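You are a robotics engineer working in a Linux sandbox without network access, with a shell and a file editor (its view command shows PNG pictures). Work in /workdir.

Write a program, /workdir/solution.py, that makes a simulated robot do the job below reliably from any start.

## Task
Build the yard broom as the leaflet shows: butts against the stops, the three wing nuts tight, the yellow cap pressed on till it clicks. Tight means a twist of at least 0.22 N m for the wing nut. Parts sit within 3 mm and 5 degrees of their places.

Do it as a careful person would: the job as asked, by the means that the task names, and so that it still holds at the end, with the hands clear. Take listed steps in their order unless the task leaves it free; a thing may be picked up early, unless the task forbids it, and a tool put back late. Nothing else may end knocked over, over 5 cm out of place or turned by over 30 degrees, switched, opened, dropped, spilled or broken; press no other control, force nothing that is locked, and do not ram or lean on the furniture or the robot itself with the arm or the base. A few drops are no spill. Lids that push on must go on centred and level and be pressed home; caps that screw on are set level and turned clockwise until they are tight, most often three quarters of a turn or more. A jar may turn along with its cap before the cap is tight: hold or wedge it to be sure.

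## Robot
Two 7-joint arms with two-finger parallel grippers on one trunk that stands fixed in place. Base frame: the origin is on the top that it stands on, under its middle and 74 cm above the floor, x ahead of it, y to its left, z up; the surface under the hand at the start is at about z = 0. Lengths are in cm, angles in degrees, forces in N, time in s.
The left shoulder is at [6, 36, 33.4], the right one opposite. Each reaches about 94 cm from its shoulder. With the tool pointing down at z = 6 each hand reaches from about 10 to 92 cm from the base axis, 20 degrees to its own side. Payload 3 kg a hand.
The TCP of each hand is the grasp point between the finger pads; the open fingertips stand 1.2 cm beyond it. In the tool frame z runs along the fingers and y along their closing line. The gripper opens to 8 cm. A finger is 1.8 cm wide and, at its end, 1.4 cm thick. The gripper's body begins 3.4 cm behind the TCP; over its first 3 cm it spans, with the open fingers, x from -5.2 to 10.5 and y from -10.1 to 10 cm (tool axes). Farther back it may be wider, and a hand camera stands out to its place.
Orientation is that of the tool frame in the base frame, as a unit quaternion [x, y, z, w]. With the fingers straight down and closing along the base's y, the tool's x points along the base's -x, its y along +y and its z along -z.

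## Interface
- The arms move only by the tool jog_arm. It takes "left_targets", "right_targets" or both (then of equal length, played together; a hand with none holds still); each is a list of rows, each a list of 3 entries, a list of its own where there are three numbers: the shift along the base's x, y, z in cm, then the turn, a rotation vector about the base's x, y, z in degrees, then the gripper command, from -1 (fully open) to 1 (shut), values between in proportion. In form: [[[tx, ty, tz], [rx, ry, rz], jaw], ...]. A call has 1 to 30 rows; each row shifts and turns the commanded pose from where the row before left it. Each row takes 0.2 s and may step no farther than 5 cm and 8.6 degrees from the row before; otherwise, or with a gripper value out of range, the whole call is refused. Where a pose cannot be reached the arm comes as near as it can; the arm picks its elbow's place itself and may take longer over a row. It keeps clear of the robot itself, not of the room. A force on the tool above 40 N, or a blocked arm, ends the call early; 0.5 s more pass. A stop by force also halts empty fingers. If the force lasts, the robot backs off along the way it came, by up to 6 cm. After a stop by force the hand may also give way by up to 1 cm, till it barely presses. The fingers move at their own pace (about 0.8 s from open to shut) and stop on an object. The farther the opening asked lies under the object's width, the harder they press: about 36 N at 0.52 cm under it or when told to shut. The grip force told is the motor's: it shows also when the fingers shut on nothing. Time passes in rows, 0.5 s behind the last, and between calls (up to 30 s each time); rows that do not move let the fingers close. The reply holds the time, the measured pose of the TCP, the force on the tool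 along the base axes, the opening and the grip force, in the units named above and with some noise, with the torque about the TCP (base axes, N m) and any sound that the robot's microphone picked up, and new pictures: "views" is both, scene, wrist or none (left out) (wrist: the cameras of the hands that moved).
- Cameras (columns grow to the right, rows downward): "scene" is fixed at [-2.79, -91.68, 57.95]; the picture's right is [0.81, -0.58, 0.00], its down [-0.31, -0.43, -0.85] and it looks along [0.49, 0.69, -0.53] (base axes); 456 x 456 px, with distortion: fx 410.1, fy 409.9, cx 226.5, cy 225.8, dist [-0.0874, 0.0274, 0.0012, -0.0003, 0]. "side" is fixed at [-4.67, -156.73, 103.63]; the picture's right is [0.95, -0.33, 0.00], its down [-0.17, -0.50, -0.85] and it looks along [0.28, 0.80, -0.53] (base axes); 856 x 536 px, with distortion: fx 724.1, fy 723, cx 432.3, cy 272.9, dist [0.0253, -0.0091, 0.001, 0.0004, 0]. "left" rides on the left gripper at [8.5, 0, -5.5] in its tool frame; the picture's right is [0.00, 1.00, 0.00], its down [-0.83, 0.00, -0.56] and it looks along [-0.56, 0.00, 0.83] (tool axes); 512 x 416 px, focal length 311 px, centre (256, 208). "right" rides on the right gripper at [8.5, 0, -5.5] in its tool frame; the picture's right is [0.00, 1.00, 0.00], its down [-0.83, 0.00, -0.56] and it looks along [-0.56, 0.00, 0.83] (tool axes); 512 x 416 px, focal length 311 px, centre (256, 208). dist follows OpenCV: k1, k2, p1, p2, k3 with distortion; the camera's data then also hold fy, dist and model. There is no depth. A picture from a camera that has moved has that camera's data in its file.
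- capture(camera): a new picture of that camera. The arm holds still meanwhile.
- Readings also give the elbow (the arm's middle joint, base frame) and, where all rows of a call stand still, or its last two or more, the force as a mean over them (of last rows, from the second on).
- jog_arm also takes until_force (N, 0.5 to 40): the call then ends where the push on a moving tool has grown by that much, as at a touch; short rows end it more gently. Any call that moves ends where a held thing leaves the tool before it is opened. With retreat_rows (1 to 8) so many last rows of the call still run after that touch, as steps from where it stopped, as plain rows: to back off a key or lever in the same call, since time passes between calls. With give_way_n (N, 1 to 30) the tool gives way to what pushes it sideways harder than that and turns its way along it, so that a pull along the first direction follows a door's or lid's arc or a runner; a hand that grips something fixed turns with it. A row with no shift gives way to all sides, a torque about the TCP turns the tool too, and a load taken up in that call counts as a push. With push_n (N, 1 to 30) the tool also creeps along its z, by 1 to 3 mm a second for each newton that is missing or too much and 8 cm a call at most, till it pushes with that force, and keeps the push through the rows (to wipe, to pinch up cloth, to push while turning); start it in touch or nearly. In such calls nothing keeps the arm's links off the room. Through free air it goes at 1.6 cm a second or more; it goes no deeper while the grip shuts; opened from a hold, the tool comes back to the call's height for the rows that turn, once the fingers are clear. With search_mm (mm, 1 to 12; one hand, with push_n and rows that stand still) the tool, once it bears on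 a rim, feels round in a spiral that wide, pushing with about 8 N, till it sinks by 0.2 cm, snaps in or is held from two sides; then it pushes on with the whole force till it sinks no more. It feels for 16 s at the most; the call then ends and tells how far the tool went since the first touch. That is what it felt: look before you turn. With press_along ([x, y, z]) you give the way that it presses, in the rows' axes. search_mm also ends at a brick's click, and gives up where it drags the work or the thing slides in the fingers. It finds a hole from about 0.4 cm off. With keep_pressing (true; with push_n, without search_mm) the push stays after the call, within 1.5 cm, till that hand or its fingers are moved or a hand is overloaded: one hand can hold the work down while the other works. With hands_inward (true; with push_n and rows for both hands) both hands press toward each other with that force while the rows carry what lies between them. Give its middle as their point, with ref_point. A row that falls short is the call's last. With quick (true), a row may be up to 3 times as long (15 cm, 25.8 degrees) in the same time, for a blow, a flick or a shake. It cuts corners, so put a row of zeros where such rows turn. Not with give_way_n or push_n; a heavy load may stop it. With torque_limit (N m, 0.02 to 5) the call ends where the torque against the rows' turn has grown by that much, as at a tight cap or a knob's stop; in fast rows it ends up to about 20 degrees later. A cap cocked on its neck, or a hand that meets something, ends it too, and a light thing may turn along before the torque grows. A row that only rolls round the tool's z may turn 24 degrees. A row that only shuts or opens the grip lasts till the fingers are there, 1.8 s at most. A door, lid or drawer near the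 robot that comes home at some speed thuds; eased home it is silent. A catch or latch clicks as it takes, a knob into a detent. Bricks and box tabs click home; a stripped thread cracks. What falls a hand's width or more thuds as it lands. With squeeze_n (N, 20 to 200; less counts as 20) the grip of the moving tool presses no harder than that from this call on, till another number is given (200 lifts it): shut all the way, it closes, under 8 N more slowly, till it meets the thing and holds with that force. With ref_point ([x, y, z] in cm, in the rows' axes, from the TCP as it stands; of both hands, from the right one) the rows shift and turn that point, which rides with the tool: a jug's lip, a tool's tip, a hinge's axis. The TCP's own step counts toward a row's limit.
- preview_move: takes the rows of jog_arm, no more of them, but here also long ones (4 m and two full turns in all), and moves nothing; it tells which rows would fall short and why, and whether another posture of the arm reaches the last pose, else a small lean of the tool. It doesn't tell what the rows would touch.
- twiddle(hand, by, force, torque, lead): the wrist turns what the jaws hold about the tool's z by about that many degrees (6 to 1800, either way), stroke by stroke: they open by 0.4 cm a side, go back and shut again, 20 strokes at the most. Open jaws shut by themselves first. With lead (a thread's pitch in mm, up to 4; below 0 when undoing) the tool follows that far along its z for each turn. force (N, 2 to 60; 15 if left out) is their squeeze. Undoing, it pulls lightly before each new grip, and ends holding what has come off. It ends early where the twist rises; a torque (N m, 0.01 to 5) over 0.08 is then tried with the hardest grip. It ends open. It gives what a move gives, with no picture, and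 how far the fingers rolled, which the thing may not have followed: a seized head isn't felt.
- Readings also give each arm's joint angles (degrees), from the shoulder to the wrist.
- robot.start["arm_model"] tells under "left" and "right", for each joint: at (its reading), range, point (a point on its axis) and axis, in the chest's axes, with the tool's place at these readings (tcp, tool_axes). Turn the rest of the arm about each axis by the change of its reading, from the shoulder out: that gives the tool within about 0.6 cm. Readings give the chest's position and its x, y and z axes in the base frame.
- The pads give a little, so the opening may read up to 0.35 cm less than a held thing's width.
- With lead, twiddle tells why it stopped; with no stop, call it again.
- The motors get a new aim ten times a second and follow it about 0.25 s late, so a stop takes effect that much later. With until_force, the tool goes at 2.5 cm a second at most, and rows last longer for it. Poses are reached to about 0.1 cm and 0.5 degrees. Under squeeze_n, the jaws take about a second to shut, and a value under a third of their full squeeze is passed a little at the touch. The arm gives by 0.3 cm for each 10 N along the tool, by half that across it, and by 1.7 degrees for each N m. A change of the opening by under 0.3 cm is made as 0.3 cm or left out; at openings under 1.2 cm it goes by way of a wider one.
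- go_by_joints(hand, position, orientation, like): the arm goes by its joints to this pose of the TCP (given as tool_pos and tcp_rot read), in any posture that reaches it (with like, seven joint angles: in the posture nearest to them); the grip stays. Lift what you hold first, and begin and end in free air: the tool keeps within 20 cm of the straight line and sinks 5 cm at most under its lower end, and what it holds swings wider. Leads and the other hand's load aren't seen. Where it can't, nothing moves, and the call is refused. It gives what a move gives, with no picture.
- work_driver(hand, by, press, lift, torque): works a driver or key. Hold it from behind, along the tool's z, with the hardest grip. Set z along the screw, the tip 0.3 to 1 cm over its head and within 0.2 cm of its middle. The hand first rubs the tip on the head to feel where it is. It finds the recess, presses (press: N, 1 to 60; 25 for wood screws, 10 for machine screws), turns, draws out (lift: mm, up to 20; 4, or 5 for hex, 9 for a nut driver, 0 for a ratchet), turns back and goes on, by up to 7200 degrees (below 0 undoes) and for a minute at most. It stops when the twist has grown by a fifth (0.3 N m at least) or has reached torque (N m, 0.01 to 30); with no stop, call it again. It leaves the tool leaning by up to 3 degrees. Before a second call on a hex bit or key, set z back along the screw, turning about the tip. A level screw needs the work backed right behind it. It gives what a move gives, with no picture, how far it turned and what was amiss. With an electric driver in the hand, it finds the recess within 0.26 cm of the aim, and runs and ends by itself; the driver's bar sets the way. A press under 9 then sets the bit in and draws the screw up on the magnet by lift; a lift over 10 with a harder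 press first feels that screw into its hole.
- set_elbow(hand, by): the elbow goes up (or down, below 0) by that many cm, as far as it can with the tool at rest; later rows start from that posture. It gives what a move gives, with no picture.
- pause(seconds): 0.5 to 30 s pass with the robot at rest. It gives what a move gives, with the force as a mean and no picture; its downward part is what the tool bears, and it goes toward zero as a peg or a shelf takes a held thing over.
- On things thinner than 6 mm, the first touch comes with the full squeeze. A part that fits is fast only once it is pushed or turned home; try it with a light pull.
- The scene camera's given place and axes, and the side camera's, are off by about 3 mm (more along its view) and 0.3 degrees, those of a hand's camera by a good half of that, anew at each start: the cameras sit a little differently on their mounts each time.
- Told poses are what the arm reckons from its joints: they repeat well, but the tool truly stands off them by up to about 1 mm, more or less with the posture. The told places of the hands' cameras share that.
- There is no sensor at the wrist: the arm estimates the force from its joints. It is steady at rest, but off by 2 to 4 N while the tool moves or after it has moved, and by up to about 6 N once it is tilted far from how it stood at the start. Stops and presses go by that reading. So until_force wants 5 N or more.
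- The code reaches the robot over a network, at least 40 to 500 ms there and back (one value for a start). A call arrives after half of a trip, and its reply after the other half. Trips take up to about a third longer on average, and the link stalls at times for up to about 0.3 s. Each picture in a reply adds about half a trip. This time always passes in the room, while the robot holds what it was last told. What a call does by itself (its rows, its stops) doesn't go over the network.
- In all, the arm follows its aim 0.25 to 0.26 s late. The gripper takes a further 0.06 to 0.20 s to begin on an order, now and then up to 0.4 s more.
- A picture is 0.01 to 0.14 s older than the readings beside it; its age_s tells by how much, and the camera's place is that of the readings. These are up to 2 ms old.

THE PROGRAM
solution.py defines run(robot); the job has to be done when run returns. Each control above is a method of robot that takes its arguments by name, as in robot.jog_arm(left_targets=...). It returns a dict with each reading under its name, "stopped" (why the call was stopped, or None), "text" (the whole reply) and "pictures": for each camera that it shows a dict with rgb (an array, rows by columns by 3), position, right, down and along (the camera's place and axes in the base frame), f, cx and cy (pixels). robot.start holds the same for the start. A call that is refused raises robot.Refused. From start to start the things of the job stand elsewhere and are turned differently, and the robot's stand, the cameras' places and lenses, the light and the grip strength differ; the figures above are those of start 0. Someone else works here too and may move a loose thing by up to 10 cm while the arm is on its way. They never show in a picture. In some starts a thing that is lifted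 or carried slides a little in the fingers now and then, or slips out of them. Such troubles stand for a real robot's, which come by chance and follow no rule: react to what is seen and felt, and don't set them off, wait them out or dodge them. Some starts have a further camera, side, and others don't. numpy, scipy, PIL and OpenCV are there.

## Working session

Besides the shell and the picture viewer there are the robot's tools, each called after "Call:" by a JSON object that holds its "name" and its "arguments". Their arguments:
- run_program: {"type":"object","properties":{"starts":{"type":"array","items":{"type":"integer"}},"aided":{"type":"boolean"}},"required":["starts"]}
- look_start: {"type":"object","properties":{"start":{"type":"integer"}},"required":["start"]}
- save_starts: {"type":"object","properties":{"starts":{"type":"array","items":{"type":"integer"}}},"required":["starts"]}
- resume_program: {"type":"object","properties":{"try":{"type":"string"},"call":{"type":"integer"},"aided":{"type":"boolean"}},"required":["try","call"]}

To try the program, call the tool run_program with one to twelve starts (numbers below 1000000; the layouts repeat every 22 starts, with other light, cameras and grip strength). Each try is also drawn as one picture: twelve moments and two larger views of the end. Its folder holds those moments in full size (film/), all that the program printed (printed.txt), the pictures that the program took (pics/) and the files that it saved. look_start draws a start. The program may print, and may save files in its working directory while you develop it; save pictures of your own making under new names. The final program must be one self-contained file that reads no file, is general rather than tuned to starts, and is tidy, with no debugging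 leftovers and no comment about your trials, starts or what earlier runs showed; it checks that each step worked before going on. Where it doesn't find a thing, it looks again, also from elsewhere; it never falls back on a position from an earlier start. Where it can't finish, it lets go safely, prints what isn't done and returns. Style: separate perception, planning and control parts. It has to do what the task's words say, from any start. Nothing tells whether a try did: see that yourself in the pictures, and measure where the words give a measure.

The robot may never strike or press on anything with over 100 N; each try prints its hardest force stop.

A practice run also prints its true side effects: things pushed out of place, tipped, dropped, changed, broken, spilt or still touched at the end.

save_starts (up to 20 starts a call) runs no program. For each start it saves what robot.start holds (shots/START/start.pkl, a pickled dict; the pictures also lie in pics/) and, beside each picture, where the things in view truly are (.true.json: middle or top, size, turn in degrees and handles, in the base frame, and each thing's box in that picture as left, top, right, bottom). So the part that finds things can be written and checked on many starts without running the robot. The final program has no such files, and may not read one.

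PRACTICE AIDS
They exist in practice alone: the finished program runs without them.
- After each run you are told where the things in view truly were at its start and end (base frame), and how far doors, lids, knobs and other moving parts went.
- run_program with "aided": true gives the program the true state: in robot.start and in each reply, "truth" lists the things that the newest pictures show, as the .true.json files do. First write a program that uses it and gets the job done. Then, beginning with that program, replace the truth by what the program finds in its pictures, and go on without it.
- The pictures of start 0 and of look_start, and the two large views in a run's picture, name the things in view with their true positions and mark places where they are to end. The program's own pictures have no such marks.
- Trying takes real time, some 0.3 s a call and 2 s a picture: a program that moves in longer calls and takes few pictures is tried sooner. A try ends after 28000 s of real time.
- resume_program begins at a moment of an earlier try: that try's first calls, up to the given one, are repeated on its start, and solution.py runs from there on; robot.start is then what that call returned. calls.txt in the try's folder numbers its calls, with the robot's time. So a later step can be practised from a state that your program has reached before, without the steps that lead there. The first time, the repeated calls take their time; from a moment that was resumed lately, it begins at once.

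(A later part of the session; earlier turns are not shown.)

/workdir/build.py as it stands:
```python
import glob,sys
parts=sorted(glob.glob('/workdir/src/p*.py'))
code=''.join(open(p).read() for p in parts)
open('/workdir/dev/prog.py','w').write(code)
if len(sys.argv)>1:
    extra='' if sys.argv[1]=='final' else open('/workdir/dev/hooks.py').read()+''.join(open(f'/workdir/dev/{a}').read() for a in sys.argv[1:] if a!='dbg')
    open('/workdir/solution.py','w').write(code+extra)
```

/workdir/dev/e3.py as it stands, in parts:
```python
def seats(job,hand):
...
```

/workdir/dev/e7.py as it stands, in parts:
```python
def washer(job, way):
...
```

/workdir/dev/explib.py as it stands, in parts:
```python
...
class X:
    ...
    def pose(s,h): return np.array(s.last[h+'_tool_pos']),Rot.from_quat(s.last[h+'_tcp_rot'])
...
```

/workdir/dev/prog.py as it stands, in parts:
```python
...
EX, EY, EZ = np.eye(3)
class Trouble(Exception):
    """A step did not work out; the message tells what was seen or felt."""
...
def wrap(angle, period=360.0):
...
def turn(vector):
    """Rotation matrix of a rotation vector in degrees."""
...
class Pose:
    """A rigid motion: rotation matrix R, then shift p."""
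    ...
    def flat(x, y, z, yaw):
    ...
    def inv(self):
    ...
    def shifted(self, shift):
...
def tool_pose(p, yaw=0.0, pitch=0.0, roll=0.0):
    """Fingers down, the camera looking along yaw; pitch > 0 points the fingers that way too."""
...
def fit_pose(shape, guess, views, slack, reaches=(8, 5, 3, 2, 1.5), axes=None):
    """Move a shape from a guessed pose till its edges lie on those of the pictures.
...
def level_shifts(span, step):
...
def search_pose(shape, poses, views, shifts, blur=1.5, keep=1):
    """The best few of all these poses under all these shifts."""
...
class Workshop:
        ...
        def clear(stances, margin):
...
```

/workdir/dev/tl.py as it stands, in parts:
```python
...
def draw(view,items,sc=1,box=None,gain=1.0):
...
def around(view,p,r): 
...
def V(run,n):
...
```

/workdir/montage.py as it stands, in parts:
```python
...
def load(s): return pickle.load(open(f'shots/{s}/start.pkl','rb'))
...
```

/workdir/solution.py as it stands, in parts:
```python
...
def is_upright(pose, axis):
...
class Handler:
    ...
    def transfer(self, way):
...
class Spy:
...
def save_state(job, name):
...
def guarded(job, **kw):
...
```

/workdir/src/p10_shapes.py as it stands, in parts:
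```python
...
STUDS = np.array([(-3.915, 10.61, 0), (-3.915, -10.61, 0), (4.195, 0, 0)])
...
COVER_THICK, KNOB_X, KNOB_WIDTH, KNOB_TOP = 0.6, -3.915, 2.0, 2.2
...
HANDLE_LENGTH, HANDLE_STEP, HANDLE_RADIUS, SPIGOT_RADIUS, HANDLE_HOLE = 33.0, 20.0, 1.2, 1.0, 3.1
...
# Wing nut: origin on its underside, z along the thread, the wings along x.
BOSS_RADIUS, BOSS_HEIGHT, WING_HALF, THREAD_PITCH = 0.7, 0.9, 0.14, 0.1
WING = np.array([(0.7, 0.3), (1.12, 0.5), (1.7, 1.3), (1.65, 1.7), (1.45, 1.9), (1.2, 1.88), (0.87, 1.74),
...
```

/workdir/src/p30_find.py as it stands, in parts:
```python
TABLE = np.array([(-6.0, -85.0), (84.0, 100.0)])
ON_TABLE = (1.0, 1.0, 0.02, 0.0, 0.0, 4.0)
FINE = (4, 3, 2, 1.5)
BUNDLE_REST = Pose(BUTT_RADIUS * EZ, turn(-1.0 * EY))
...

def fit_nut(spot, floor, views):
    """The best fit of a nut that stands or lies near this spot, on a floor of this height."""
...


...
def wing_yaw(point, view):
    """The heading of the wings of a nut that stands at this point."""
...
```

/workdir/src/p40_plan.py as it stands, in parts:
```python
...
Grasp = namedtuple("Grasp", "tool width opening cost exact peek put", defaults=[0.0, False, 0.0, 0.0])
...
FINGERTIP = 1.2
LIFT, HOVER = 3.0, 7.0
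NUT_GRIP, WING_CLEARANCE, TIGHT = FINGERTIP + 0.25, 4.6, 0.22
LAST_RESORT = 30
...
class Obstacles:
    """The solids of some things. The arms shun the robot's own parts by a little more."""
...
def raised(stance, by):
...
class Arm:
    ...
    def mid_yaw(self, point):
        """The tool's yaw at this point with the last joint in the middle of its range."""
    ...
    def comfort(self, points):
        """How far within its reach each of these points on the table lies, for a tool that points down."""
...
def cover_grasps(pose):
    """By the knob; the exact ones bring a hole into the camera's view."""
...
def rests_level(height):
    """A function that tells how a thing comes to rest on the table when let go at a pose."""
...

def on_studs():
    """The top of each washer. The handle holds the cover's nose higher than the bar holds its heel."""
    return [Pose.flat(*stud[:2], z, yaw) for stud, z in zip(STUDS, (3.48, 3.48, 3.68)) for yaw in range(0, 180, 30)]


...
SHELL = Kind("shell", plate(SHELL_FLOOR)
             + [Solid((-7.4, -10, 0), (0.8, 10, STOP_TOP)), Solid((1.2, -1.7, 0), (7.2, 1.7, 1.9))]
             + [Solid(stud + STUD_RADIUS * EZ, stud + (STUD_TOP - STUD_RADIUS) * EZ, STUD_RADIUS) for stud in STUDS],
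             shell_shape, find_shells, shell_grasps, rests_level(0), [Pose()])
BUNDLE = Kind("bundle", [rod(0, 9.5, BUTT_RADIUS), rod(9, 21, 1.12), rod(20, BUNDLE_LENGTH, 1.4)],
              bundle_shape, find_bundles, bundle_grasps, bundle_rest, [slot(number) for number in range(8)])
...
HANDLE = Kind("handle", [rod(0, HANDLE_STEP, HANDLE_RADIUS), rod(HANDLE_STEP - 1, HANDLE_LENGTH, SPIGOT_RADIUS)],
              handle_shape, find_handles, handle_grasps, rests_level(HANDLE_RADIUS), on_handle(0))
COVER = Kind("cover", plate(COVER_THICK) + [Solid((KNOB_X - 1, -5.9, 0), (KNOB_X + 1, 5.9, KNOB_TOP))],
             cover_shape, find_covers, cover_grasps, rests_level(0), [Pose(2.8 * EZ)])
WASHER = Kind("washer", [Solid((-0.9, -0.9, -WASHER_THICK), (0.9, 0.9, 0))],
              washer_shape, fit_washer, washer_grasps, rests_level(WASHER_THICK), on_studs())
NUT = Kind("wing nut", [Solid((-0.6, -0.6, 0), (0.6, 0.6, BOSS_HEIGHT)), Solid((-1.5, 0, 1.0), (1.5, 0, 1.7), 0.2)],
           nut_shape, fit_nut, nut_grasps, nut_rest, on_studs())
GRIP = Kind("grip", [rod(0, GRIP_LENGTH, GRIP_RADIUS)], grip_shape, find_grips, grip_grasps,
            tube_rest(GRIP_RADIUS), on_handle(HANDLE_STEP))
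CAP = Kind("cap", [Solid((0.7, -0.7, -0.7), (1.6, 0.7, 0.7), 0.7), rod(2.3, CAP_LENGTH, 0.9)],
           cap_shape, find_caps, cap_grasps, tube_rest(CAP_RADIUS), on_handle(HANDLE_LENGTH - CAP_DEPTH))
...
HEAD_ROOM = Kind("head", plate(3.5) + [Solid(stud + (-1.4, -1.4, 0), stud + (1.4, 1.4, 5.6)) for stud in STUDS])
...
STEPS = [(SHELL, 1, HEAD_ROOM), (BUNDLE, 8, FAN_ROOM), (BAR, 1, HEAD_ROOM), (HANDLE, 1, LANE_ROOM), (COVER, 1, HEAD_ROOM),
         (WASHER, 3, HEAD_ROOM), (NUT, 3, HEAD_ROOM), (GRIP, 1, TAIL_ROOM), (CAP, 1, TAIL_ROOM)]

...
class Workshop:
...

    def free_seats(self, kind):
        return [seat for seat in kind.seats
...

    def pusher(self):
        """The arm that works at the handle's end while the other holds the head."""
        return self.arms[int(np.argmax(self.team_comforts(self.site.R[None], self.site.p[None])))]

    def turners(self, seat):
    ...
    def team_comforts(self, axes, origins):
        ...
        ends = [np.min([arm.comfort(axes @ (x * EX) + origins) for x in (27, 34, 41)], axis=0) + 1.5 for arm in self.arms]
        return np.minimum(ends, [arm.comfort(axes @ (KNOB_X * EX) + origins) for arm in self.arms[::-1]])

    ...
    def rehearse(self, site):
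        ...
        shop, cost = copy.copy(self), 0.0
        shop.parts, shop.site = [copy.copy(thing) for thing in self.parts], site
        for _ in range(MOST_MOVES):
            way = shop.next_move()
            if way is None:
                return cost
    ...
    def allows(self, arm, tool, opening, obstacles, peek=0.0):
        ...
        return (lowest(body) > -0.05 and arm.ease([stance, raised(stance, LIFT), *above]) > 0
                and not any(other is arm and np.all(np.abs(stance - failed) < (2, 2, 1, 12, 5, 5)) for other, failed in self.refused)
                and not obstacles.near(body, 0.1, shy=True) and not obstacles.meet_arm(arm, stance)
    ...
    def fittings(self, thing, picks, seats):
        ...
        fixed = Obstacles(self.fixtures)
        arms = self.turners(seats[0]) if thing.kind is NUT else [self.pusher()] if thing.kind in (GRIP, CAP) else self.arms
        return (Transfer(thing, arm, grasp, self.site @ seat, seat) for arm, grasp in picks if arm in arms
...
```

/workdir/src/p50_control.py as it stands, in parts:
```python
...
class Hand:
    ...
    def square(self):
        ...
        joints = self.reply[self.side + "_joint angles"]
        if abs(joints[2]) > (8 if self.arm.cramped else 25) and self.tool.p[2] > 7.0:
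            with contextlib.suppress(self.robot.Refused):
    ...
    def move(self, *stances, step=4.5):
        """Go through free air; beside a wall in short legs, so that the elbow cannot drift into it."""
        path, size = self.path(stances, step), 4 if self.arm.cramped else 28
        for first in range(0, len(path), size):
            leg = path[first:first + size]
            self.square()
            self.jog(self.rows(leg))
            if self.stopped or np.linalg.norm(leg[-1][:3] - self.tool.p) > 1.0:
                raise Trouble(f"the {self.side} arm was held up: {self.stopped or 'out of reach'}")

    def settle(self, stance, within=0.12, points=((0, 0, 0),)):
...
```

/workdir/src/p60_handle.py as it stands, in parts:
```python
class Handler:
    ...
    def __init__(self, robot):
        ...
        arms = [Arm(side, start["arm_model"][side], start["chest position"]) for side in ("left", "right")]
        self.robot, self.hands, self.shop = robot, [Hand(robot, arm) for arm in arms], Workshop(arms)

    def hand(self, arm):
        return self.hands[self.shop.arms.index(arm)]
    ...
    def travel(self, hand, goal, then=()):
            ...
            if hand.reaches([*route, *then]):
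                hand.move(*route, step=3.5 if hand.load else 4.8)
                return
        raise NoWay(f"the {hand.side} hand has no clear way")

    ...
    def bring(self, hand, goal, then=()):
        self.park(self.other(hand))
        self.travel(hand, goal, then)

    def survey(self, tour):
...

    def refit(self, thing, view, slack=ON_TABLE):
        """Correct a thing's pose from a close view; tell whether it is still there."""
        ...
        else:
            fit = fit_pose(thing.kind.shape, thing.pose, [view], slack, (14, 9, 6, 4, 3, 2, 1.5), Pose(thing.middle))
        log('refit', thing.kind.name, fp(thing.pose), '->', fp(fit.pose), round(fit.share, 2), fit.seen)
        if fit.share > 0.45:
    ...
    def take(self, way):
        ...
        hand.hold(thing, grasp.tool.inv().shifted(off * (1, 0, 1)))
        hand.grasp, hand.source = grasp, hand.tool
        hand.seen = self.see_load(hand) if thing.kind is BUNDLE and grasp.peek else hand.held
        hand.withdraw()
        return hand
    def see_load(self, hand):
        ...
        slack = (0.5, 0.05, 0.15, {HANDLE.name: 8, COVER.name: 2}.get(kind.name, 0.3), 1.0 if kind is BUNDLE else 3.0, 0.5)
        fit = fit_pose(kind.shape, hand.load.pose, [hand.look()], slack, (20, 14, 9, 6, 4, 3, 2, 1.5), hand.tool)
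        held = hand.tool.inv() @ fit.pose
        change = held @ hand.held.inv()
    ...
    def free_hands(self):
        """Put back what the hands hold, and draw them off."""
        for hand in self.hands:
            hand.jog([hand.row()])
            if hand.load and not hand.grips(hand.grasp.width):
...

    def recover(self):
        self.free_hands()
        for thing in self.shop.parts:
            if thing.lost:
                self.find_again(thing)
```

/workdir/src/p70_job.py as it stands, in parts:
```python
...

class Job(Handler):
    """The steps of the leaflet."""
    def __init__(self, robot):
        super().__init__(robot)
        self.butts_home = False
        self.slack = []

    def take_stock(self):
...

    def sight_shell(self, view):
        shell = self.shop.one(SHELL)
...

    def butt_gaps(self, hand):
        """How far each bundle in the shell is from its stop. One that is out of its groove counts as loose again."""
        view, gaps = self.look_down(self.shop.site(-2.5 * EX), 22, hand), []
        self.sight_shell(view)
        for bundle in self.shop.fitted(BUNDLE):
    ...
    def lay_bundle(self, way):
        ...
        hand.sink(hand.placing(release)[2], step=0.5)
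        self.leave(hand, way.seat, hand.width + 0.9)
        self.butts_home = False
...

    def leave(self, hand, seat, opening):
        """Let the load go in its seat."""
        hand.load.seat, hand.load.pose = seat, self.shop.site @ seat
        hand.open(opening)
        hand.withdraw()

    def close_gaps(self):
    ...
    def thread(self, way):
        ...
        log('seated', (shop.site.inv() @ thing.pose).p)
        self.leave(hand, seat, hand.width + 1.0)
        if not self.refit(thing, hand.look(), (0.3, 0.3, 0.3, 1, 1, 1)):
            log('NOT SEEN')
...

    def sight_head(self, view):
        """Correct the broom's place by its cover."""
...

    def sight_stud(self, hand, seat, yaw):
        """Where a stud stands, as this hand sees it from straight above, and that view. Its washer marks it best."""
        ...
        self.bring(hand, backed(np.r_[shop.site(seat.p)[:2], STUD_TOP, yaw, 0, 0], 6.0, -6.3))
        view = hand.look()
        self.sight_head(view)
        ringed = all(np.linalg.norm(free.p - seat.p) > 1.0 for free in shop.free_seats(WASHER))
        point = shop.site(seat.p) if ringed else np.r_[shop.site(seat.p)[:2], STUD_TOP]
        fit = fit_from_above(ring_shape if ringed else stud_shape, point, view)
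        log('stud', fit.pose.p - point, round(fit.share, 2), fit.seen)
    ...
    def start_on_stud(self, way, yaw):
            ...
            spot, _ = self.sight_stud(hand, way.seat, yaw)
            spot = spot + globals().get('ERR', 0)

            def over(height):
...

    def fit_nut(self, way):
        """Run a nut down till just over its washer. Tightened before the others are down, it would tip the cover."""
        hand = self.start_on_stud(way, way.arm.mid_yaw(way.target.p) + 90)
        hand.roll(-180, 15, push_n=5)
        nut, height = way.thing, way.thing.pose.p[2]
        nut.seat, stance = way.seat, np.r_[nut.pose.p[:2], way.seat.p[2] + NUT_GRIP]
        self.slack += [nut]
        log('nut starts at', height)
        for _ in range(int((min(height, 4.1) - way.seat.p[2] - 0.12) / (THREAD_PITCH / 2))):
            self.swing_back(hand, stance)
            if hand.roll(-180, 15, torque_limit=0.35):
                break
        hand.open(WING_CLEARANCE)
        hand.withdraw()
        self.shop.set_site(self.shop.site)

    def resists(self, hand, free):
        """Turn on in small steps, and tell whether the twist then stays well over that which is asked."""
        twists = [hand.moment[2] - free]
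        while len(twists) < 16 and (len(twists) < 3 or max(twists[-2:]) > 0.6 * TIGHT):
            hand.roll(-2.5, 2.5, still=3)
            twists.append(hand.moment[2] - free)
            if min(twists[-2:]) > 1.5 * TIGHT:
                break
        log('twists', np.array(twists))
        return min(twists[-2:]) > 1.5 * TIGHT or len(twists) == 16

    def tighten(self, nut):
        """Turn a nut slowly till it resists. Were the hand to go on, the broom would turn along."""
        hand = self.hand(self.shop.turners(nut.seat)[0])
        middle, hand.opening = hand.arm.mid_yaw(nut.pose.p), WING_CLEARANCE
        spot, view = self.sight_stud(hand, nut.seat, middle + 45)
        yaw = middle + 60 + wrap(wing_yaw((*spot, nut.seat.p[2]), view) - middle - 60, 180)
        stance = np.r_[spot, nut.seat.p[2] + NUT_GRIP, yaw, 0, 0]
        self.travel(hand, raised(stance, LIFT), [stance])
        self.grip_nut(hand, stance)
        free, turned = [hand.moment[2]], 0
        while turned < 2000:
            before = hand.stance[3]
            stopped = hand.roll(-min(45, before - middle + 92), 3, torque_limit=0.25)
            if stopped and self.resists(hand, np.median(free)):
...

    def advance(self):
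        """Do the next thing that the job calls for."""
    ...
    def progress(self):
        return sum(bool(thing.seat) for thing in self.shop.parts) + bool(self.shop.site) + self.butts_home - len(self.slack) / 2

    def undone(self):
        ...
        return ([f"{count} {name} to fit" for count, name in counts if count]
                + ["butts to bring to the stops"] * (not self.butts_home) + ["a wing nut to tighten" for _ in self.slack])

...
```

```bash
cd /workdir && cp -r src /workdir/tmp/src_ctx7 && python3 - <<'E'
import re
def sub(path, old, new, count=1):
    s=open(path).read()
    assert s.count(old)>=1, (path, old[:60])
    assert count!=1 or s.count(old)==1, (path, 'many', old[:60])
    open(path,'w').write(s.replace(old,new))
P='src/p40_plan.py'
sub(P,'NUT_GRIP, WING_CLEARANCE, TIGHT = FINGERTIP + 0.25, 4.6, 0.22','NUT_GRIP, WING_CLEARANCE = FINGERTIP + 0.35, 4.6')
sub(P,'''def on_studs():
    """The top of each washer. The handle holds the cover's nose higher than the bar holds its heel."""
    return [Pose.flat(*stud[:2], z, yaw) for stud, z in zip(STUDS, (3.48, 3.48, 3.68)) for yaw in range(0, 180, 30)]
''','''def on_studs():
    """Where washer and nut meet on each stud."""
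    return [Pose.flat(*stud[:2], 3.5, yaw) for stud in STUDS for yaw in range(0, 180, 30)]
''')
sub(P,'(NUT, 3, HEAD_ROOM)','(NUT, 3, TAIL_ROOM)')
sub(P,'''    def pusher(self):
        """The arm that works at the handle's end while the other holds the head."""
        return self.arms[int(np.argmax(self.team_comforts(self.site.R[None], self.site.p[None])))]
''','''    def team(self):
        """The arm that works at the handle's end, and the one that works at the head meanwhile."""
        first = int(np.argmax(self.team_comforts(self.site.R[None], self.site.p[None])))
        return self.arms[first], self.arms[1 - first]

    def steadying(self, kind):
        """The arm and the grasp that keep the broom still, by the end of its handle or by the cover's knob."""
        arm, fixed = self.team()[kind is COVER], Obstacles(self.fixtures)
        grasps = (cover_grasps(self.site) if kind is COVER else
                  [Grasp(tool_pose((x, 0, FINGERTIP - 1.3), yaw), 2 * SPIGOT_RADIUS, 4.4) for x in (29, 26) for yaw in (180, 0)])
        for grasp in grasps:
            if self.allows(arm, self.site @ kind.seats[0] @ grasp.tool, grasp.opening, fixed):
                return arm, grasp._replace(peek=0.0)
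        raise Trouble(f"the broom cannot be held by its {kind.name}")
''')
sub(P,'''        return np.minimum(ends, [arm.comfort(axes @ (KNOB_X * EX) + origins) for arm in self.arms[::-1]])''',
'''        heads = [np.min([arm.comfort(axes @ stud + origins) for stud in STUDS], axis=0) + 1.0 for arm in self.arms]
        return np.minimum(ends, heads[::-1])''')
sub(P,'[self.pusher()] if thing.kind in (GRIP, CAP)','self.team()[:1] if thing.kind in (GRIP, CAP)')
sub(P,'''        shop.parts, shop.site = [copy.copy(thing) for thing in self.parts], site
''','''        shop.parts, shop.site = [copy.copy(thing) for thing in self.parts], site
        if not all([shop.steadying(HANDLE), shop.steadying(COVER), *(shop.team()[1] in shop.turners(s) for s in NUT.seats[::6])]):
            raise Trouble("the nuts are out of reach")
''')
sub(P,'np.abs(stance - failed) < (2, 2, 1, 12, 5, 5)','np.abs(stance - failed) < (2, 2, 10, 12, 5, 5)')
P='src/p10_shapes.py'
sub(P,'BOSS_RADIUS, BOSS_HEIGHT, WING_HALF, THREAD_PITCH = 0.7, 0.9, 0.14, 0.1','BOSS_RADIUS, BOSS_HEIGHT, WING_HALF = 0.7, 0.9, 0.14')
P='src/p30_find.py'
sub(P,'ON_TABLE = (1.0, 1.0, 0.02, 0.0, 0.0, 4.0)\n','ON_TABLE, IN_BROOM = (1.0, 1.0, 0.02, 0.0, 0.0, 4.0), (1.0, 1.0, 0.2, 0.7, 0.7, 4.0)\n')
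P='src/p50_control.py'
sub(P,'''        if abs(joints[2]) > (8 if self.arm.cramped else 25) and self.tool.p[2] > 7.0:''','''        if abs(joints[2]) > (8 if self.arm.cramped else 22) and self.tool.p[2] > 7.0:''')
sub(P,'''        """Go through free air; beside a wall in short legs, so that the elbow cannot drift into it."""
        path, size = self.path(stances, step), 4 if self.arm.cramped else 28
        for first in range(0, len(path), size):
            leg = path[first:first + size]
            self.square()
            self.jog(self.rows(leg))
            if self.stopped or np.linalg.norm(leg[-1][:3] - self.tool.p) > 1.0:
                raise Trouble(f"the {self.side} arm was held up: {self.stopped or 'out of reach'}")
''','''        """Go a short way through free air."""
        self.jog(self.rows(stances, step)[:30])
        if self.stopped or np.linalg.norm(stances[-1][:3] - self.tool.p) > 1.0:
            raise Trouble(f"the {self.side} arm was held up: {self.stopped or 'out of reach'}")

    def follow(self, route, step):
        """Go a long way; beside a wall in short legs, so that the elbow cannot drift into it."""
        path, size = self.path(route, step), 4 if self.arm.cramped else 26
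        for first in range(0, len(path), size):
            self.square()
            self.move(*path[first:first + size], step=4.9)
        self.square()
''')
P='src/p60_handle.py'
sub(P,'''[Hand(robot, arm) for arm in arms], Workshop(arms)
''','''[Hand(robot, arm) for arm in arms], Workshop(arms)
        self.together = False
''')
sub(P,'''                hand.move(*route, step=3.5 if hand.load else 4.8)
                return
''','''                hand.follow(route, 3.5 if hand.load else 4.8)
                return
        self.shop.refused.append((hand.arm, [goal, *then][-1]))
''')
sub(P,'''        self.park(self.other(hand))
        self.travel(hand, goal, then)
''','''        """Travel, with the other hand out of the way unless the two work together."""
        if not self.together:
            self.park(self.other(hand))
        self.travel(hand, goal, then)
''')
sub(P,'''    def refit(self, thing, view, slack=ON_TABLE):''','''    def refit(self, thing, view):''')
sub(P,'''        else:
            fit = fit_pose(thing.kind.shape, thing.pose, [view], slack, (14''','''        else:
            slack = IN_BROOM if thing.seat and thing.kind is not SHELL else ON_TABLE
            fit = fit_pose(thing.kind.shape, thing.pose, [view], slack, (14''')
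sub(P,'''        fit = fit_pose(kind.shape, hand.load.pose, [hand.look()], slack, (20, 14, 9, 6, 4, 3, 2, 1.5), hand.tool)
''','''        view = hand.look()
        fit = max((fit_pose(kind.shape, hand.load.pose.shifted(shift * hand.tool.R[:, 0]), [view], slack,
                            (9, 6, 4, 3, 2, 1.5), hand.tool) for shift in (0, 0.25, -0.25, 0.5, -0.5, 0.8, -0.8)),
                  key=lambda fit: fit.share - 0.25 * np.linalg.norm((hand.tool @ hand.seen).p - fit.pose.p))
''')
sub(P,'''        hand.grasp, hand.source = grasp, hand.tool
        hand.seen = self.see_load(hand) if thing.kind is BUNDLE and grasp.peek else hand.held
''','''        hand.grasp, hand.source, hand.seen = grasp, hand.tool, hand.held
        if thing.kind is BUNDLE and grasp.peek:
            hand.seen = self.see_load(hand)
''')
sub(P,'''        """Put back what the hands hold, and draw them off."""
''','''        """Put back what the hands hold, and draw them off."""
        self.together = False
''')
sub(P,'''    def recover(self):
        self.free_hands()
        for thing in self.shop.parts:
            if thing.lost:
                self.find_again(thing)
''','''    def find_broom(self):
        """Look for the broom's head round where it was."""
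        head = self.shop.head()
        view = self.look_down(head.middle, 36)
        poses = [head.pose @ Pose.flat(0, 0, 0, yaw) for yaw in range(-21, 22, 3)]
        head.pose, = search_pose(head.kind.shape, poses, [view], level_shifts(10.5, 0.3), 2.5)
        self.sight_broom(view)

    def sight_broom(self, view):
        head = self.shop.head()
        self.confirm(head, view)
        self.shop.set_site(rests_level(0)(head.pose))

    def recover(self):
        """Free the hands and find what was lost. Parts that are fast in the broom are found with it."""
        self.free_hands()
        fast = [t for t in self.shop.parts if t.lost and t.seat and t.kind not in (BUNDLE, WASHER)]
        if fast and self.shop.fitted(BUNDLE):
            self.find_broom()
            for thing in fast:
                thing.lost = False
        for thing in self.shop.parts:
            if thing.lost:
                self.find_again(thing)
''')
sub('src/p40_plan.py','''    def free_seats(self, kind):''','''    def head(self):
        """The part by which the broom's place is seen."""
        return (self.fitted(COVER) or self.all(SHELL))[0]

    def free_seats(self, kind):''')
P='src/p70_job.py'
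s=open(P).read()
a=s.index('    def sight_shell('); b=s.index('    def butt_gaps(')
s=s[:a]+s[b:]
a=s.index('    def sight_head('); b=s.index('    def sight_stud(')
s=s[:a]+s[b:]
s=s.replace('self.sight_shell(','self.sight_broom(').replace('self.sight_head(','self.sight_broom(')
s=s.replace("            spot = spot + globals().get('ERR', 0)\n",'')
s=s.replace("self.refit(thing, hand.look(), (0.3, 0.3, 0.3, 1, 1, 1))","self.refit(thing, hand.look())")
a=s.index('    def fit_nut('); b=s.index('    def advance(')
s=s[:a]+'''    def fit_nut(self, way):
        """Run a nut down till just over its washer. Tightened before the others are down, it would tip the cover."""
        hand, nut = self.start_on_stud(way, way.arm.mid_yaw(way.target.p) + 90), way.thing
        hand.roll(-180, 15, push_n=5)
        nut.seat, stance = way.seat, np.r_[nut.pose.p[:2], way.seat.p[2] + NUT_GRIP]
        log('nut starts at', nut.pose.p[2])
        for _ in range(RUN_DOWN):
            self.swing_back(hand, stance)
            if hand.roll(-180, 15, torque_limit=0.35):
                break
        self.leave(hand, way.seat, WING_CLEARANCE)

    def steady(self, kind):
        """Take hold of the broom by its handle or its cover."""
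        arm, grasp = self.shop.steadying(kind)
        self.reach_for(self.hand(arm), self.shop.one(kind), grasp)
        self.together = True
        return self.hand(arm)

    def turn_tight(self, hand, nut, twist):
        """Turn a nut till it resists with this twist."""
        middle, hand.opening = hand.arm.mid_yaw(nut.pose.p), WING_CLEARANCE
        spot, view = self.sight_stud(hand, nut.seat, middle + 45)
        yaw = middle + 60 + wrap(wing_yaw((*spot, nut.seat.p[2]), view) - middle - 60, 180)
        stance = np.r_[spot, nut.seat.p[2] + NUT_GRIP, yaw, 0, 0]
        hand.move(raised(stance, LIFT))
        self.grip_nut(hand, stance)
        for strokes in range(2 * RUN_DOWN):
            if hand.roll(middle - 90 - hand.stance[3], 7, torque_limit=twist):
                break
            self.swing_back(hand, stance)
        else:
            raise Trouble("a wing nut does not grow tight")
        log('tight after', strokes, yaw - hand.stance[3], hand.moment, hand.width)
        hand.open(WING_CLEARANCE)
        hand.withdraw()

    def tighten(self):
        """Twice round the nuts, while the other hand's fingers stand either side of the handle lest the broom turn."""
        fork = self.steady(HANDLE)
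        fork.open(fork.width + 0.4)
        for twist in TWISTS:
            for nut in self.shop.fitted(NUT):
                self.turn_tight(self.other(fork), nut, twist)
        self.tight = True
        self.free_hands()

    def push_on(self, way):
        raise Trouble("not written")

'''+s[b:]
s=s.replace('''        self.butts_home = False
        self.slack = []
''','''        self.butts_home = self.tight = False
''')
s=s.replace('''        way = shop.next_move()
''','''        if not shop.loose(NUT) and not self.tight:
            return self.tighten()
        way = shop.next_move()
''')
s=s.replace("+ self.butts_home - len(self.slack) / 2","+ self.butts_home + self.tight")
s=s.replace('''["a wing nut to tighten" for _ in self.slack]''','''["wing nuts to tighten"] * (not self.tight)''')
s=s.replace('''class Job(Handler):''','''# Half turns that bring a started nut near its washer, and the twists (N m) of the two rounds of tightening.
RUN_DOWN, TWISTS = 9, (0.45, 0.6)


class Job(Handler):''')
s=s.replace('''        hand.load.seat, hand.load.pose = seat, self.shop.site @ seat
        hand.open(opening)
''','''        thing.seat, thing.pose = seat, self.shop.site @ seat
        hand.open(opening)
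''').replace('def leave(self, hand, seat, opening):\n        """Let the load go in its seat."""','def leave(self, hand, way, opening):\n        """Let a thing go in its seat."""')
s=s.replace("        thing.seat, thing.pose = seat, self.shop.site @ seat\n        hand.open(opening)\n","        hand.open(opening)\n        way.thing.seat, way.thing.pose = way.seat, self.shop.site @ way.seat\n")
s=s.replace('self.leave(hand, way.seat,','self.leave(hand, way,').replace('self.leave(hand, seat,','self.leave(hand, way,')
open(P,'w').write(s)
E
cat tmp/p2.py; cat tmp/p3.py; grep -n "in hand" runs/032_start2/log.txt runs/026_start2/log.txt | cut -c1-150
```

```text
import sys; sys.path.insert(0,'/workdir/dev')
from tl import *
buf=[]
def log(*a):
    if a[0]=='   ': buf.append(a[1][:4]+a[2][0].upper()+('' if isinstance(a[3],str) else '>%.0f,%.0f'%tuple(a[3])))
    else:
        t=' '.join(b for b in buf if '>' in b or VERB>400); print('  ',*a,'|',t[-VERB:],flush=True); buf.clear()
prog.log=log; prog.fp=lambda p:f'({p.p[0]:.0f},{p.p[1]:.0f},{p.yaw:.0f})'
import os
VERB=int(os.environ.get('VERB',150))
KINDS={k.name:k for k in vars(prog).values() if isinstance(k,Kind)}
S0=pickle.load(open('/workdir/shots/0/start.pkl','rb'))
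EXTRA={12:[lying_nut((60.5,10,.7),40),Pose.flat(50.3,-3,.8,0)],15:[Pose((43.31,27.72,.7),lying_nut((0,0,0),139.7-90).R)]}
def shop(s,run=None):
    d=run or sorted(glob.glob(f'/workdir/runs/02[234]_start{s}/shop.pkl'))[-1]
    parts,fx=pickle.load(open(d,'rb'))
    w=Workshop([Arm(h,S0['arm_model'][h],S0['chest position']) for h in('left','right')])
    w.parts=[Thing(KINDS[n],Pose(p,R)) for n,p,R in parts]; w.fixtures=[Thing(KINDS[n],Pose(p,R)) for n,p,R in fx]
    if not run:
        if s==18: w.parts=[t for t in w.parts if not(t.kind is NUT and t.pose.p[0]<25)]+[Thing(NUT,Pose((61.46,47.02,.7),lying_nut((0,0,0),-44.5+90).R))]
        if s==13: [t for t in w.all(NUT) if abs(t.pose.p[1]-24.6)<.5][0].pose.p[2]=1.5
        w.parts+=[Thing(NUT,p) for p in EXTRA.get(s,[])]
    return w
def plan(s):
    w=shop(s); t=time.time(); print('start',s,'tray',prog.fp(w.one(TRAY).pose))
    try: w.choose_site()
    except Trouble as e: print('  FAIL',e,round(time.time()-t)); return
    print('  ->',prog.fp(w.site),round(time.time()-t),flush=True)
if __name__=='__main__':
    for s in sys.argv[1:]: plan(int(s))
import sys; sys.path.insert(0,'/workdir/tmp')
from p2 import *
def why(w,arm,tool,opening,obs,peek=0):
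    if tool.R[2,2]>-.3: return 'up'
    st,hand=arm.stance(tool),gripper_balls(round(opening,1)); body,above=moved(tool,hand),[backed(st,HOVER),backed(st,HOVER,peek)]
    r=[]
    if lowest(body)<=-.05: r.append('table')
    e=arm.eases([st,raised(st,LIFT),*above])
    if e.min()<=0: r.append('ease%s'%np.round(e))
    r+=[t.kind.name for t in obs.near(body,.1,True)]
    if obs.meet_arm(arm,st): r.append('links')
    r+=['^'+t.kind.name for up in above for t in obs.near(moved(stance_pose(up),hand),.9,True)]
    return ','.join(dict.fromkeys(r)) or 'OK'
def explain(w,t):
    print('  ',t.kind.name,f(t.pose),'up' if is_upright(t.pose,2) else '')
    obs=w.obstacles(t)
    for g in t.kind.grasps(t.pose)[:8]:
        tool=t.pose@g.tool; print('      ',np.round(w.arms[0].stance(tool)[3:5]),*[a.side[0]+':'+why(w,a,tool,g.opening,obs) for a in w.arms if np.linalg.norm((t.middle-a.shoulder)[:2])<80])
_mw=Workshop.make_way
def mw(self,things,seats=None):
    try: return _mw(self,things,seats)
    except Trouble:
        print('   seats',bool(seats))
        for t in things[:3]: explain(self,t)
        raise
if __name__=='__main__':
  Workshop.make_way=mw
  for s in sys.argv[1:]:
    w=shop(int(s)); print('start',s); c,site=w.likely_sites(1)[0]
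    try: w.rehearse(site); print('fine')
    except Trouble as e: print('  ',prog.fp(site),e,' '.join(b for b in buf if '>' in b))
    buf.clear()
runs/032_start2/log.txt:21:in hand washer [-0.04 -0.02  0.01] [-0.03 -1.4  -0.08] 0.81 36
runs/032_start2/log.txt:49:in hand washer [-0.25 -0.02  0.07] [-0.09  0.66 -0.  ] 0.81 36
runs/032_start2/log.txt:75:in hand washer [-0.05  0.01  0.03] [ 0.03 -1.74 -0.  ] 0.97 36
runs/032_start2/log.txt:106:in hand wing nut [ 0.47 -0.    0.  ] [ 0.01  0.99 -0.02] 0.53 79
runs/032_start2/log.txt:159:in hand wing nut [-0.15 -0.01 -0.02] [-0.02 -0.23  0.22] 0.66 79
runs/032_start2/log.txt:214:in hand wing nut [-0. -0. -0.] [-0.01 -0.    0.1 ] 0.67 79
runs/026_start2/log.txt:689:in hand bundle [ 0.17  0.03 -0.01] [-0.01  0.02  0.25] 0.25 48
runs/026_start2/log.txt:732:in hand bundle [0.16 0.04 0.03] [ 0.   -0.17 -0.1 ] 0.27 48
runs/026_start2/log.txt:775:in hand bundle [ 0.21 -0.02  0.01] [-0.01 -0.17  0.15] 0.31 48
runs/026_start2/log.txt:780:in hand bundle [ 0.19 -0.02  0.03] [ 0.1  -0.03  0.09] 0.33 48
runs/026_start2/log.txt:807:in hand bundle [0.17 0.04 0.07] [-0.01 -0.23  0.22] 0.33 48
runs/026_start2/log.txt:812:in hand bundle [ 0.22  0.01 -0.01] [-0.17 -0.05  0.44] 0.25 48
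runs/026_start2/log.txt:857:in hand bundle [ 0.17  0.01 -0.01] [-0.01 -0.06  0.22] 0.27 48
runs/026_start2/log.txt:899:in hand bundle [-0.56  0.04  0.02] [-0.   -0.11  0.11] 0.65 48
runs/026_start2/log.txt:904:in hand bundle [-0.56  0.    0.  ] [-0.01 -0.24  0.34] 0.62 48
runs/026_start2/log.txt:931:in hand bundle [0.19 0.04 0.08] [-0.01 -0.2   0.3 ] 0.29 48
runs/026_start2/log.txt:973:in hand bundle [-0.56  0.02  0.02] [-0.01 -0.11  0.27] 0.69 48
runs/026_start2/log.txt:978:in hand bundle [-0.57  0.03  0.01] [-0.01 -0.27  0.18] 0.69 48
runs/026_start2/log.txt:1007:in hand bundle [0.19 0.03 0.02] [-0.01 -0.1   0.32] 0.27 48
runs/026_start2/log.txt:1049:in hand bundle [-0.54  0.03  0.03] [-0.   -0.11  0.12] 0.65 48
runs/026_start2/log.txt:1054:in hand bundle [-0.54 -0.01  0.03] [ 0.06 -0.31  0.38] 0.67 48
runs/026_start2/log.txt:1094:in hand bundle [-0.05  0.02  0.02] [ 0.01 -0.01 -0.25] 0.65 48
runs/026_start2/log.txt:1100:in hand bundle [-0.06 -0.04  0.04] [-0.01  0.05  0.27] 0.62 48
runs/026_start2/log.txt:1134:in hand bundle [-0.04  0.01  0.02] [-0.   -0.15  0.04] 0.62 48
runs/026_start2/log.txt:1143:in hand bundle [-0.05  0.    0.02] [-0.    0.01  0.1 ] 0.6 48
runs/026_start2/log.txt:1185:in hand bundle [-0.09 -0.01 -0.01] [-0.    0.    0.04] 0.74 46
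runs/026_start2/log.txt:1191:in hand bundle [-0.09 -0.01  0.01] [ 0.07 -0.09  0.04] 0.7 46
runs/026_start2/log.txt:1225:in hand bundle [0.19 0.03 0.06] [ 0.01 -0.2  -0.13] 0.27 48
runs/026_start2/log.txt:1309:in hand bundle [-0.02  0.01  0.03] [-0.   -0.04  0.09] 0.67 48
runs/026_start2/log.txt:1314:in hand bundle [-0.02 -0.01  0.03] [-0.01 -0.09  0.14] 0.62 48
runs/026_start2/log.txt:1422:in hand clamp bar [-0.04  0.01  0.2 ] [-0.   -0.04 -0.43] 0.94 77
runs/026_start2/log.txt:1425:in hand clamp bar [-0.  0. -0.] [ 0.08 -0.04 -0.04] 0.95 77
runs/026_start2/log.txt:1430:in hand clamp bar [0.02 0.   0.  ] [-0.   -0.01 -0.03] 0.87 77
runs/026_start2/log.txt:1464:in hand handle [-0.09  0.01  0.1 ] [-0.18  0.61 -0.07] 0.82 55
runs/026_start2/log.txt:1467:in hand handle [0.04 0.01 0.02] [ 0.94  0.89 -0.09] 0.72 57
runs/026_start2/log.txt:1471:in hand handle [ 0.02 -0.   -0.01] [-0.07  0.16  0.01] 0.75 57
runs/026_start2/log.txt:1510:in hand cover [ 0.07 -0.03 -0.02] [-0.63 -0.06  0.24] 0.84 44
runs/026_start2/log.txt:1514:in hand cover [ 0.    0.02 -0.02] [ 0.18 -0.23 -0.09] 0.91 44
runs/026_start2/log.txt:1527:in hand cover [-0.02 -0.04  0.03] [-0.57  0.62  0.31] 0.7 44
```

```bash
cd /workdir && python3 build.py && cat > tmp/h.py <<'E'
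import sys,re; sys.path.insert(0,'/workdir/dev')
from tl import *
K={k.name:k for k in vars(prog).values() if isinstance(k,Kind)}
for run in ('026','032'):
    L_=open(glob.glob(f'/workdir/runs/{run}*/log.txt')[0]).read().split('\n')
    for i,l in enumerate(L_):
        if l.startswith('in hand'):
            name=re.match(r'in hand (.*?) \[',l)[1]; n=int(re.match(r'\s*#(\d+)',L_[i-1])[1]); v=V(run,n); kind=K[name]
            if name not in('bundle','washer','wing nut'): continue
            g=[g for g in kind.grasps(Pose((0,0,2))) if g.exact][0]
            pose=v.tool@g.tool.inv()
            slack = (0.5, 0.05, 0.15, 0.3, 1.0 if kind is BUNDLE else 3.0, 0.5)
            out=[]
            for sh in (0, 0.25, -0.25, 0.5, -0.5, 0.8, -0.8):
                fit=fit_pose(kind.shape,pose.shifted(sh*v.tool.R[:,0]),[v],slack,(9,6,4,3,2,1.5),v.tool)
                c=(v.tool.inv()@fit.pose)@g.tool
                out.append('%5.2f/%.2f'%(c.p[0],fit.share))
            print(n,name[:4],l.split('[')[1].split()[0],'|',*out)
E
python3 tmp/h.py
```

```text
237 bund 0.17 |  0.22/0.25  0.23/0.23 -0.60/0.69  0.52/0.23 -0.60/0.69  0.79/0.19 -0.60/0.69
263 bund 0.16 |  0.15/0.29  0.17/0.25 -0.12/0.42  0.47/0.25 -0.67/0.71  0.87/0.15 -0.68/0.71
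289 bund 0.21 |  0.19/0.31  0.43/0.27 -0.14/0.38  0.48/0.27 -0.69/0.73  0.67/0.23 -0.69/0.73
294 bund 0.19 |  0.17/0.35  0.17/0.35 -0.14/0.33  0.47/0.25 -0.69/0.69  0.88/0.15 -0.70/0.69
317 bund 0.17 |  0.13/0.31  0.44/0.23 -0.17/0.35  0.44/0.23 -0.71/0.67  0.66/0.21 -0.72/0.67
322 bund 0.22 |  0.14/0.29  0.15/0.27 -0.19/0.35  0.42/0.17 -0.73/0.69  0.90/0.10 -0.73/0.69
350 bund 0.17 |  0.20/0.27  0.50/0.25 -0.09/0.40  0.50/0.23 -0.66/0.71  0.88/0.17 -0.66/0.71
375 bund -0.56 |  0.22/0.25  0.23/0.27 -0.06/0.33  0.55/0.23 -0.61/0.69  0.67/0.21 -0.62/0.69
380 bund -0.56 |  0.17/0.25  0.19/0.27 -0.11/0.35  0.47/0.23 -0.63/0.69  0.67/0.23 -0.64/0.69
402 bund 0.19 |  0.21/0.25  0.25/0.25 -0.61/0.67  0.51/0.25 -0.61/0.67  0.78/0.19 -0.61/0.67
427 bund -0.56 |  0.24/0.27  0.25/0.25 -0.57/0.71  0.54/0.23 -0.57/0.71  0.78/0.23 -0.57/0.71
432 bund -0.57 | -0.04/0.38  0.24/0.27 -0.59/0.69  0.54/0.23 -0.59/0.69  0.78/0.25 -0.60/0.69
455 bund 0.19 |  0.24/0.29  0.24/0.27 -0.10/0.35  0.50/0.23 -0.61/0.67  0.73/0.21 -0.61/0.67
480 bund -0.54 |  0.03/0.33  0.35/0.25 -0.51/0.67  0.63/0.21 -0.51/0.67  0.86/0.23 -0.51/0.69
485 bund -0.54 |  0.03/0.35  0.33/0.27 -0.51/0.69  0.36/0.27 -0.51/0.69  0.85/0.21 -0.52/0.67
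518 bund -0.05 | -0.04/0.67  0.50/0.33 -0.04/0.67  0.50/0.33 -0.82/0.33  0.82/0.25 -0.85/0.35
524 bund -0.06 | -0.08/0.62  0.47/0.42 -0.08/0.62  0.48/0.40 -0.85/0.44  0.81/0.27 -0.86/0.46
550 bund -0.04 | -0.05/0.62 -0.05/0.62 -0.06/0.65  0.49/0.33 -0.84/0.40  0.80/0.25 -0.84/0.42
559 bund -0.05 | -0.06/0.60 -0.06/0.60 -0.06/0.60  0.49/0.35 -0.84/0.35  0.81/0.25 -0.85/0.35
592 bund -0.09 |  0.00/0.00  0.25/0.00 -0.25/0.00  0.50/0.00 -0.50/0.00  0.80/0.00 -1.05/0.23
598 bund -0.09 | -0.00/0.00  0.25/0.00 -0.25/0.00  0.50/0.00 -0.50/0.00  0.80/0.00 -1.15/0.21
622 bund 0.19 |  0.16/0.25  0.16/0.23 -0.68/0.69  0.44/0.23 -0.68/0.71  0.73/0.19 -0.68/0.71
674 bund -0.02 |  0.08/0.67  0.08/0.67 -0.65/0.38  0.62/0.33 -0.65/0.38  0.91/0.25 -0.65/0.38
679 bund -0.02 |  0.09/0.58  0.09/0.58 -0.64/0.35  0.64/0.31 -0.65/0.33  0.89/0.23 -0.65/0.33
939 wash -0.04 |  0.02/0.89  0.05/0.89  0.01/0.89  0.07/0.89 -0.01/0.89  0.82/0.25 -0.84/0.38
961 wash -0.25 | -0.04/0.86 -0.02/0.86 -0.23/0.86  0.39/0.22 -0.26/0.86  0.63/0.29 -0.90/0.27
981 wash -0.05 |  0.05/0.89  0.07/0.89  0.03/0.89  0.09/0.92  0.01/0.89  0.75/0.25 -0.80/0.22
1007 wing 0.47 | -0.02/0.53  0.40/0.49 -0.21/0.54  0.71/0.48 -0.24/0.56  0.76/0.49 -0.66/0.49
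1055 wing -0.15 | -0.12/0.63  0.33/0.54 -0.14/0.63  0.36/0.56 -0.16/0.64  0.94/0.57 -1.01/0.48
1104 wing -0. |  0.03/0.75  0.04/0.66  0.02/0.60  0.45/0.62 -0.51/0.61  0.94/0.54 -0.94/0.48
```

```bash
cd /workdir && cat > tmp/h2.py <<'E'
import sys; sys.path.insert(0,'/workdir/dev')
from tl import *
ims=[]
for n,kind in ((961,WASHER),(1007,NUT),(1104,NUT)):
    v=V('032',n); g=[g for g in kind.grasps(Pose((0,0,2))) if g.exact][0]; pose=v.tool@g.tool.inv()
    v.clear[:]=1
    ims.append(draw(v,[(kind.shape,pose)],3,around(v,pose.p,80),1.3))
from PIL import Image
Image.fromarray(np.hstack(ims)).save('/workdir/tmp/m.png')
E
python3 tmp/h2.py
```

```text
(no output)
```

View /workdir/tmp/m.png

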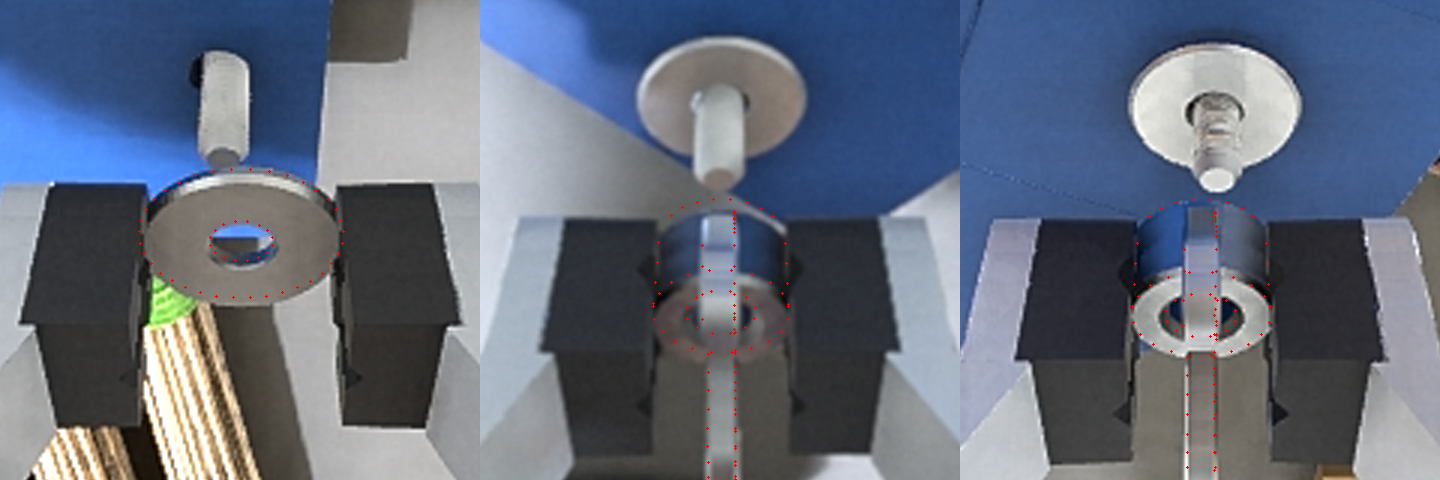

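```bash
cd /workdir && cat > dev/full.py <<'E'
def run(robot):
    job = Job(Spy(robot))
    def ready():
        w = job.shop
        return job.tight and all(not is_upright(t.pose, 0) for t in w.all(GRIP) + w.all(CAP))
    guarded(job, until=lambda: job.tight)
    if job.tight:
        try:
            for _ in range(6):
                way = job.shop.next_move()
                if way.seat: break
                job.transfer(way)
        except Exception: traceback.print_exc(file=_log)
        save_state(job, 'tight')
E
python3 build.py full.py && python3 -c "import ast;ast.parse(open('solution.py').read())" && (timeout 500 python3 tmp/p2.py 2 3 12 7 | cut -c1-200)
```

```text
start 2 tray (53,29,2)
   site (32,8,74) -5.5 -0.1 | gripL>42,60 bundR>56,-20 handL>34,54 capR>50,2 bundL>36,20 bundL>40,26 wingR>48,-10 wingL>54,8 wingL>48,10
   site (42,8,94) -5.5 -0.7 | gripL>18,-0 handR>20,16 capR>62,10 wingR>28,14 bundL>42,40 bundL>20,-16 wingR>32,18 wingR>22,8
   site (36,8,82) -5.2 -0.4 | gripL>18,-0 handL>34,62 capR>60,10 bundL>42,40 wingL>56,4 wingR>52,-14 wingL>54,6 wingL>52,48
  -> (42,8,94) 30
start 3 tray (50,38,8)
   site (40,16,94) -3.7 2.3 | gripL>22,8 handR>62,0 capL>58,20 wingL>60,36 bundL>24,-12 wingL>60,46 wingL>52,58 wingL>58,12 wingL>46,58 wingL>52,58
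   site (35,16,86) -2.2 5.0 | gripL>20,26 handR>62,0 capR>56,18 bundR>14,8 bundR>54,-10 wingL>54,10 wingL>54,10 wingL>54,10 wingL>60,4 wingL>60,10 wingR>54,-12 gripR>56,8
   site (43,16,106) -0.0 the handle cannot be moved | gripR>24,10 bundL>62,-8 bundL>40,52 wingL>60,36 gripR>24,10
   site (35,20,90) 2.0 6.8 | gripL>22,64 handR>62,0 capR>56,18 wingR>18,16 wingL>60,10 wingL>18,6 wingL>54,10 wingL>54,8
  -> (40,16,94) 41
start 12 tray (53,5,-0)
   site (34,8,50) -5.3 -0.5 | gripL>68,24 gripR>50,-16 handL>68,26 capR>36,-24 bundR>44,-32 wingR>64,16 wingL>64,12 wingL>46,36
   site (33,0,-82) -5.0 1.0 | coveL>60,36 bundL>44,-32 bundR>48,-44 bundL>44,-30 wingR>64,16 wingL>64,12 wingL>58,24 gripL>52,-22 gripR>48,-18 capL>48,-34
   site (35,2,-58) -5.0 -0.2 | coveL>50,38 bundR>44,-38 wingR>64,16 wingL>64,12 wingL>58,24 gripL>38,-30 gripR>44,-36 capL>46,-34
  -> (34,8,50) 41
start 7 tray (52,14,-3)
   site (33,-2,-74) -5.7 -0.3 | gripR>70,-34 handL>14,-6 wingR>50,-6 bundL>54,-26 bundL>54,-26 bundR>54,-28 wingR>50,-6 wingL>64,28 wingL>54,34
   site (32,10,78) -5.3 0.1 | gripR>58,32 wingR>56,-10 handL>70,44 capR>48,-8 bundR>44,-28 coveL>52,46 wingR>56,-10 wingL>62,24 wingL>58,40
   site (32,12,66) -5.1 -0.9 | gripR>58,32 handL>70,44 coveL>58,48 wingR>50,-6 wingR>50,-6 wingL>62,24 wingL>58,40
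  -> (32,12,66) 33
```

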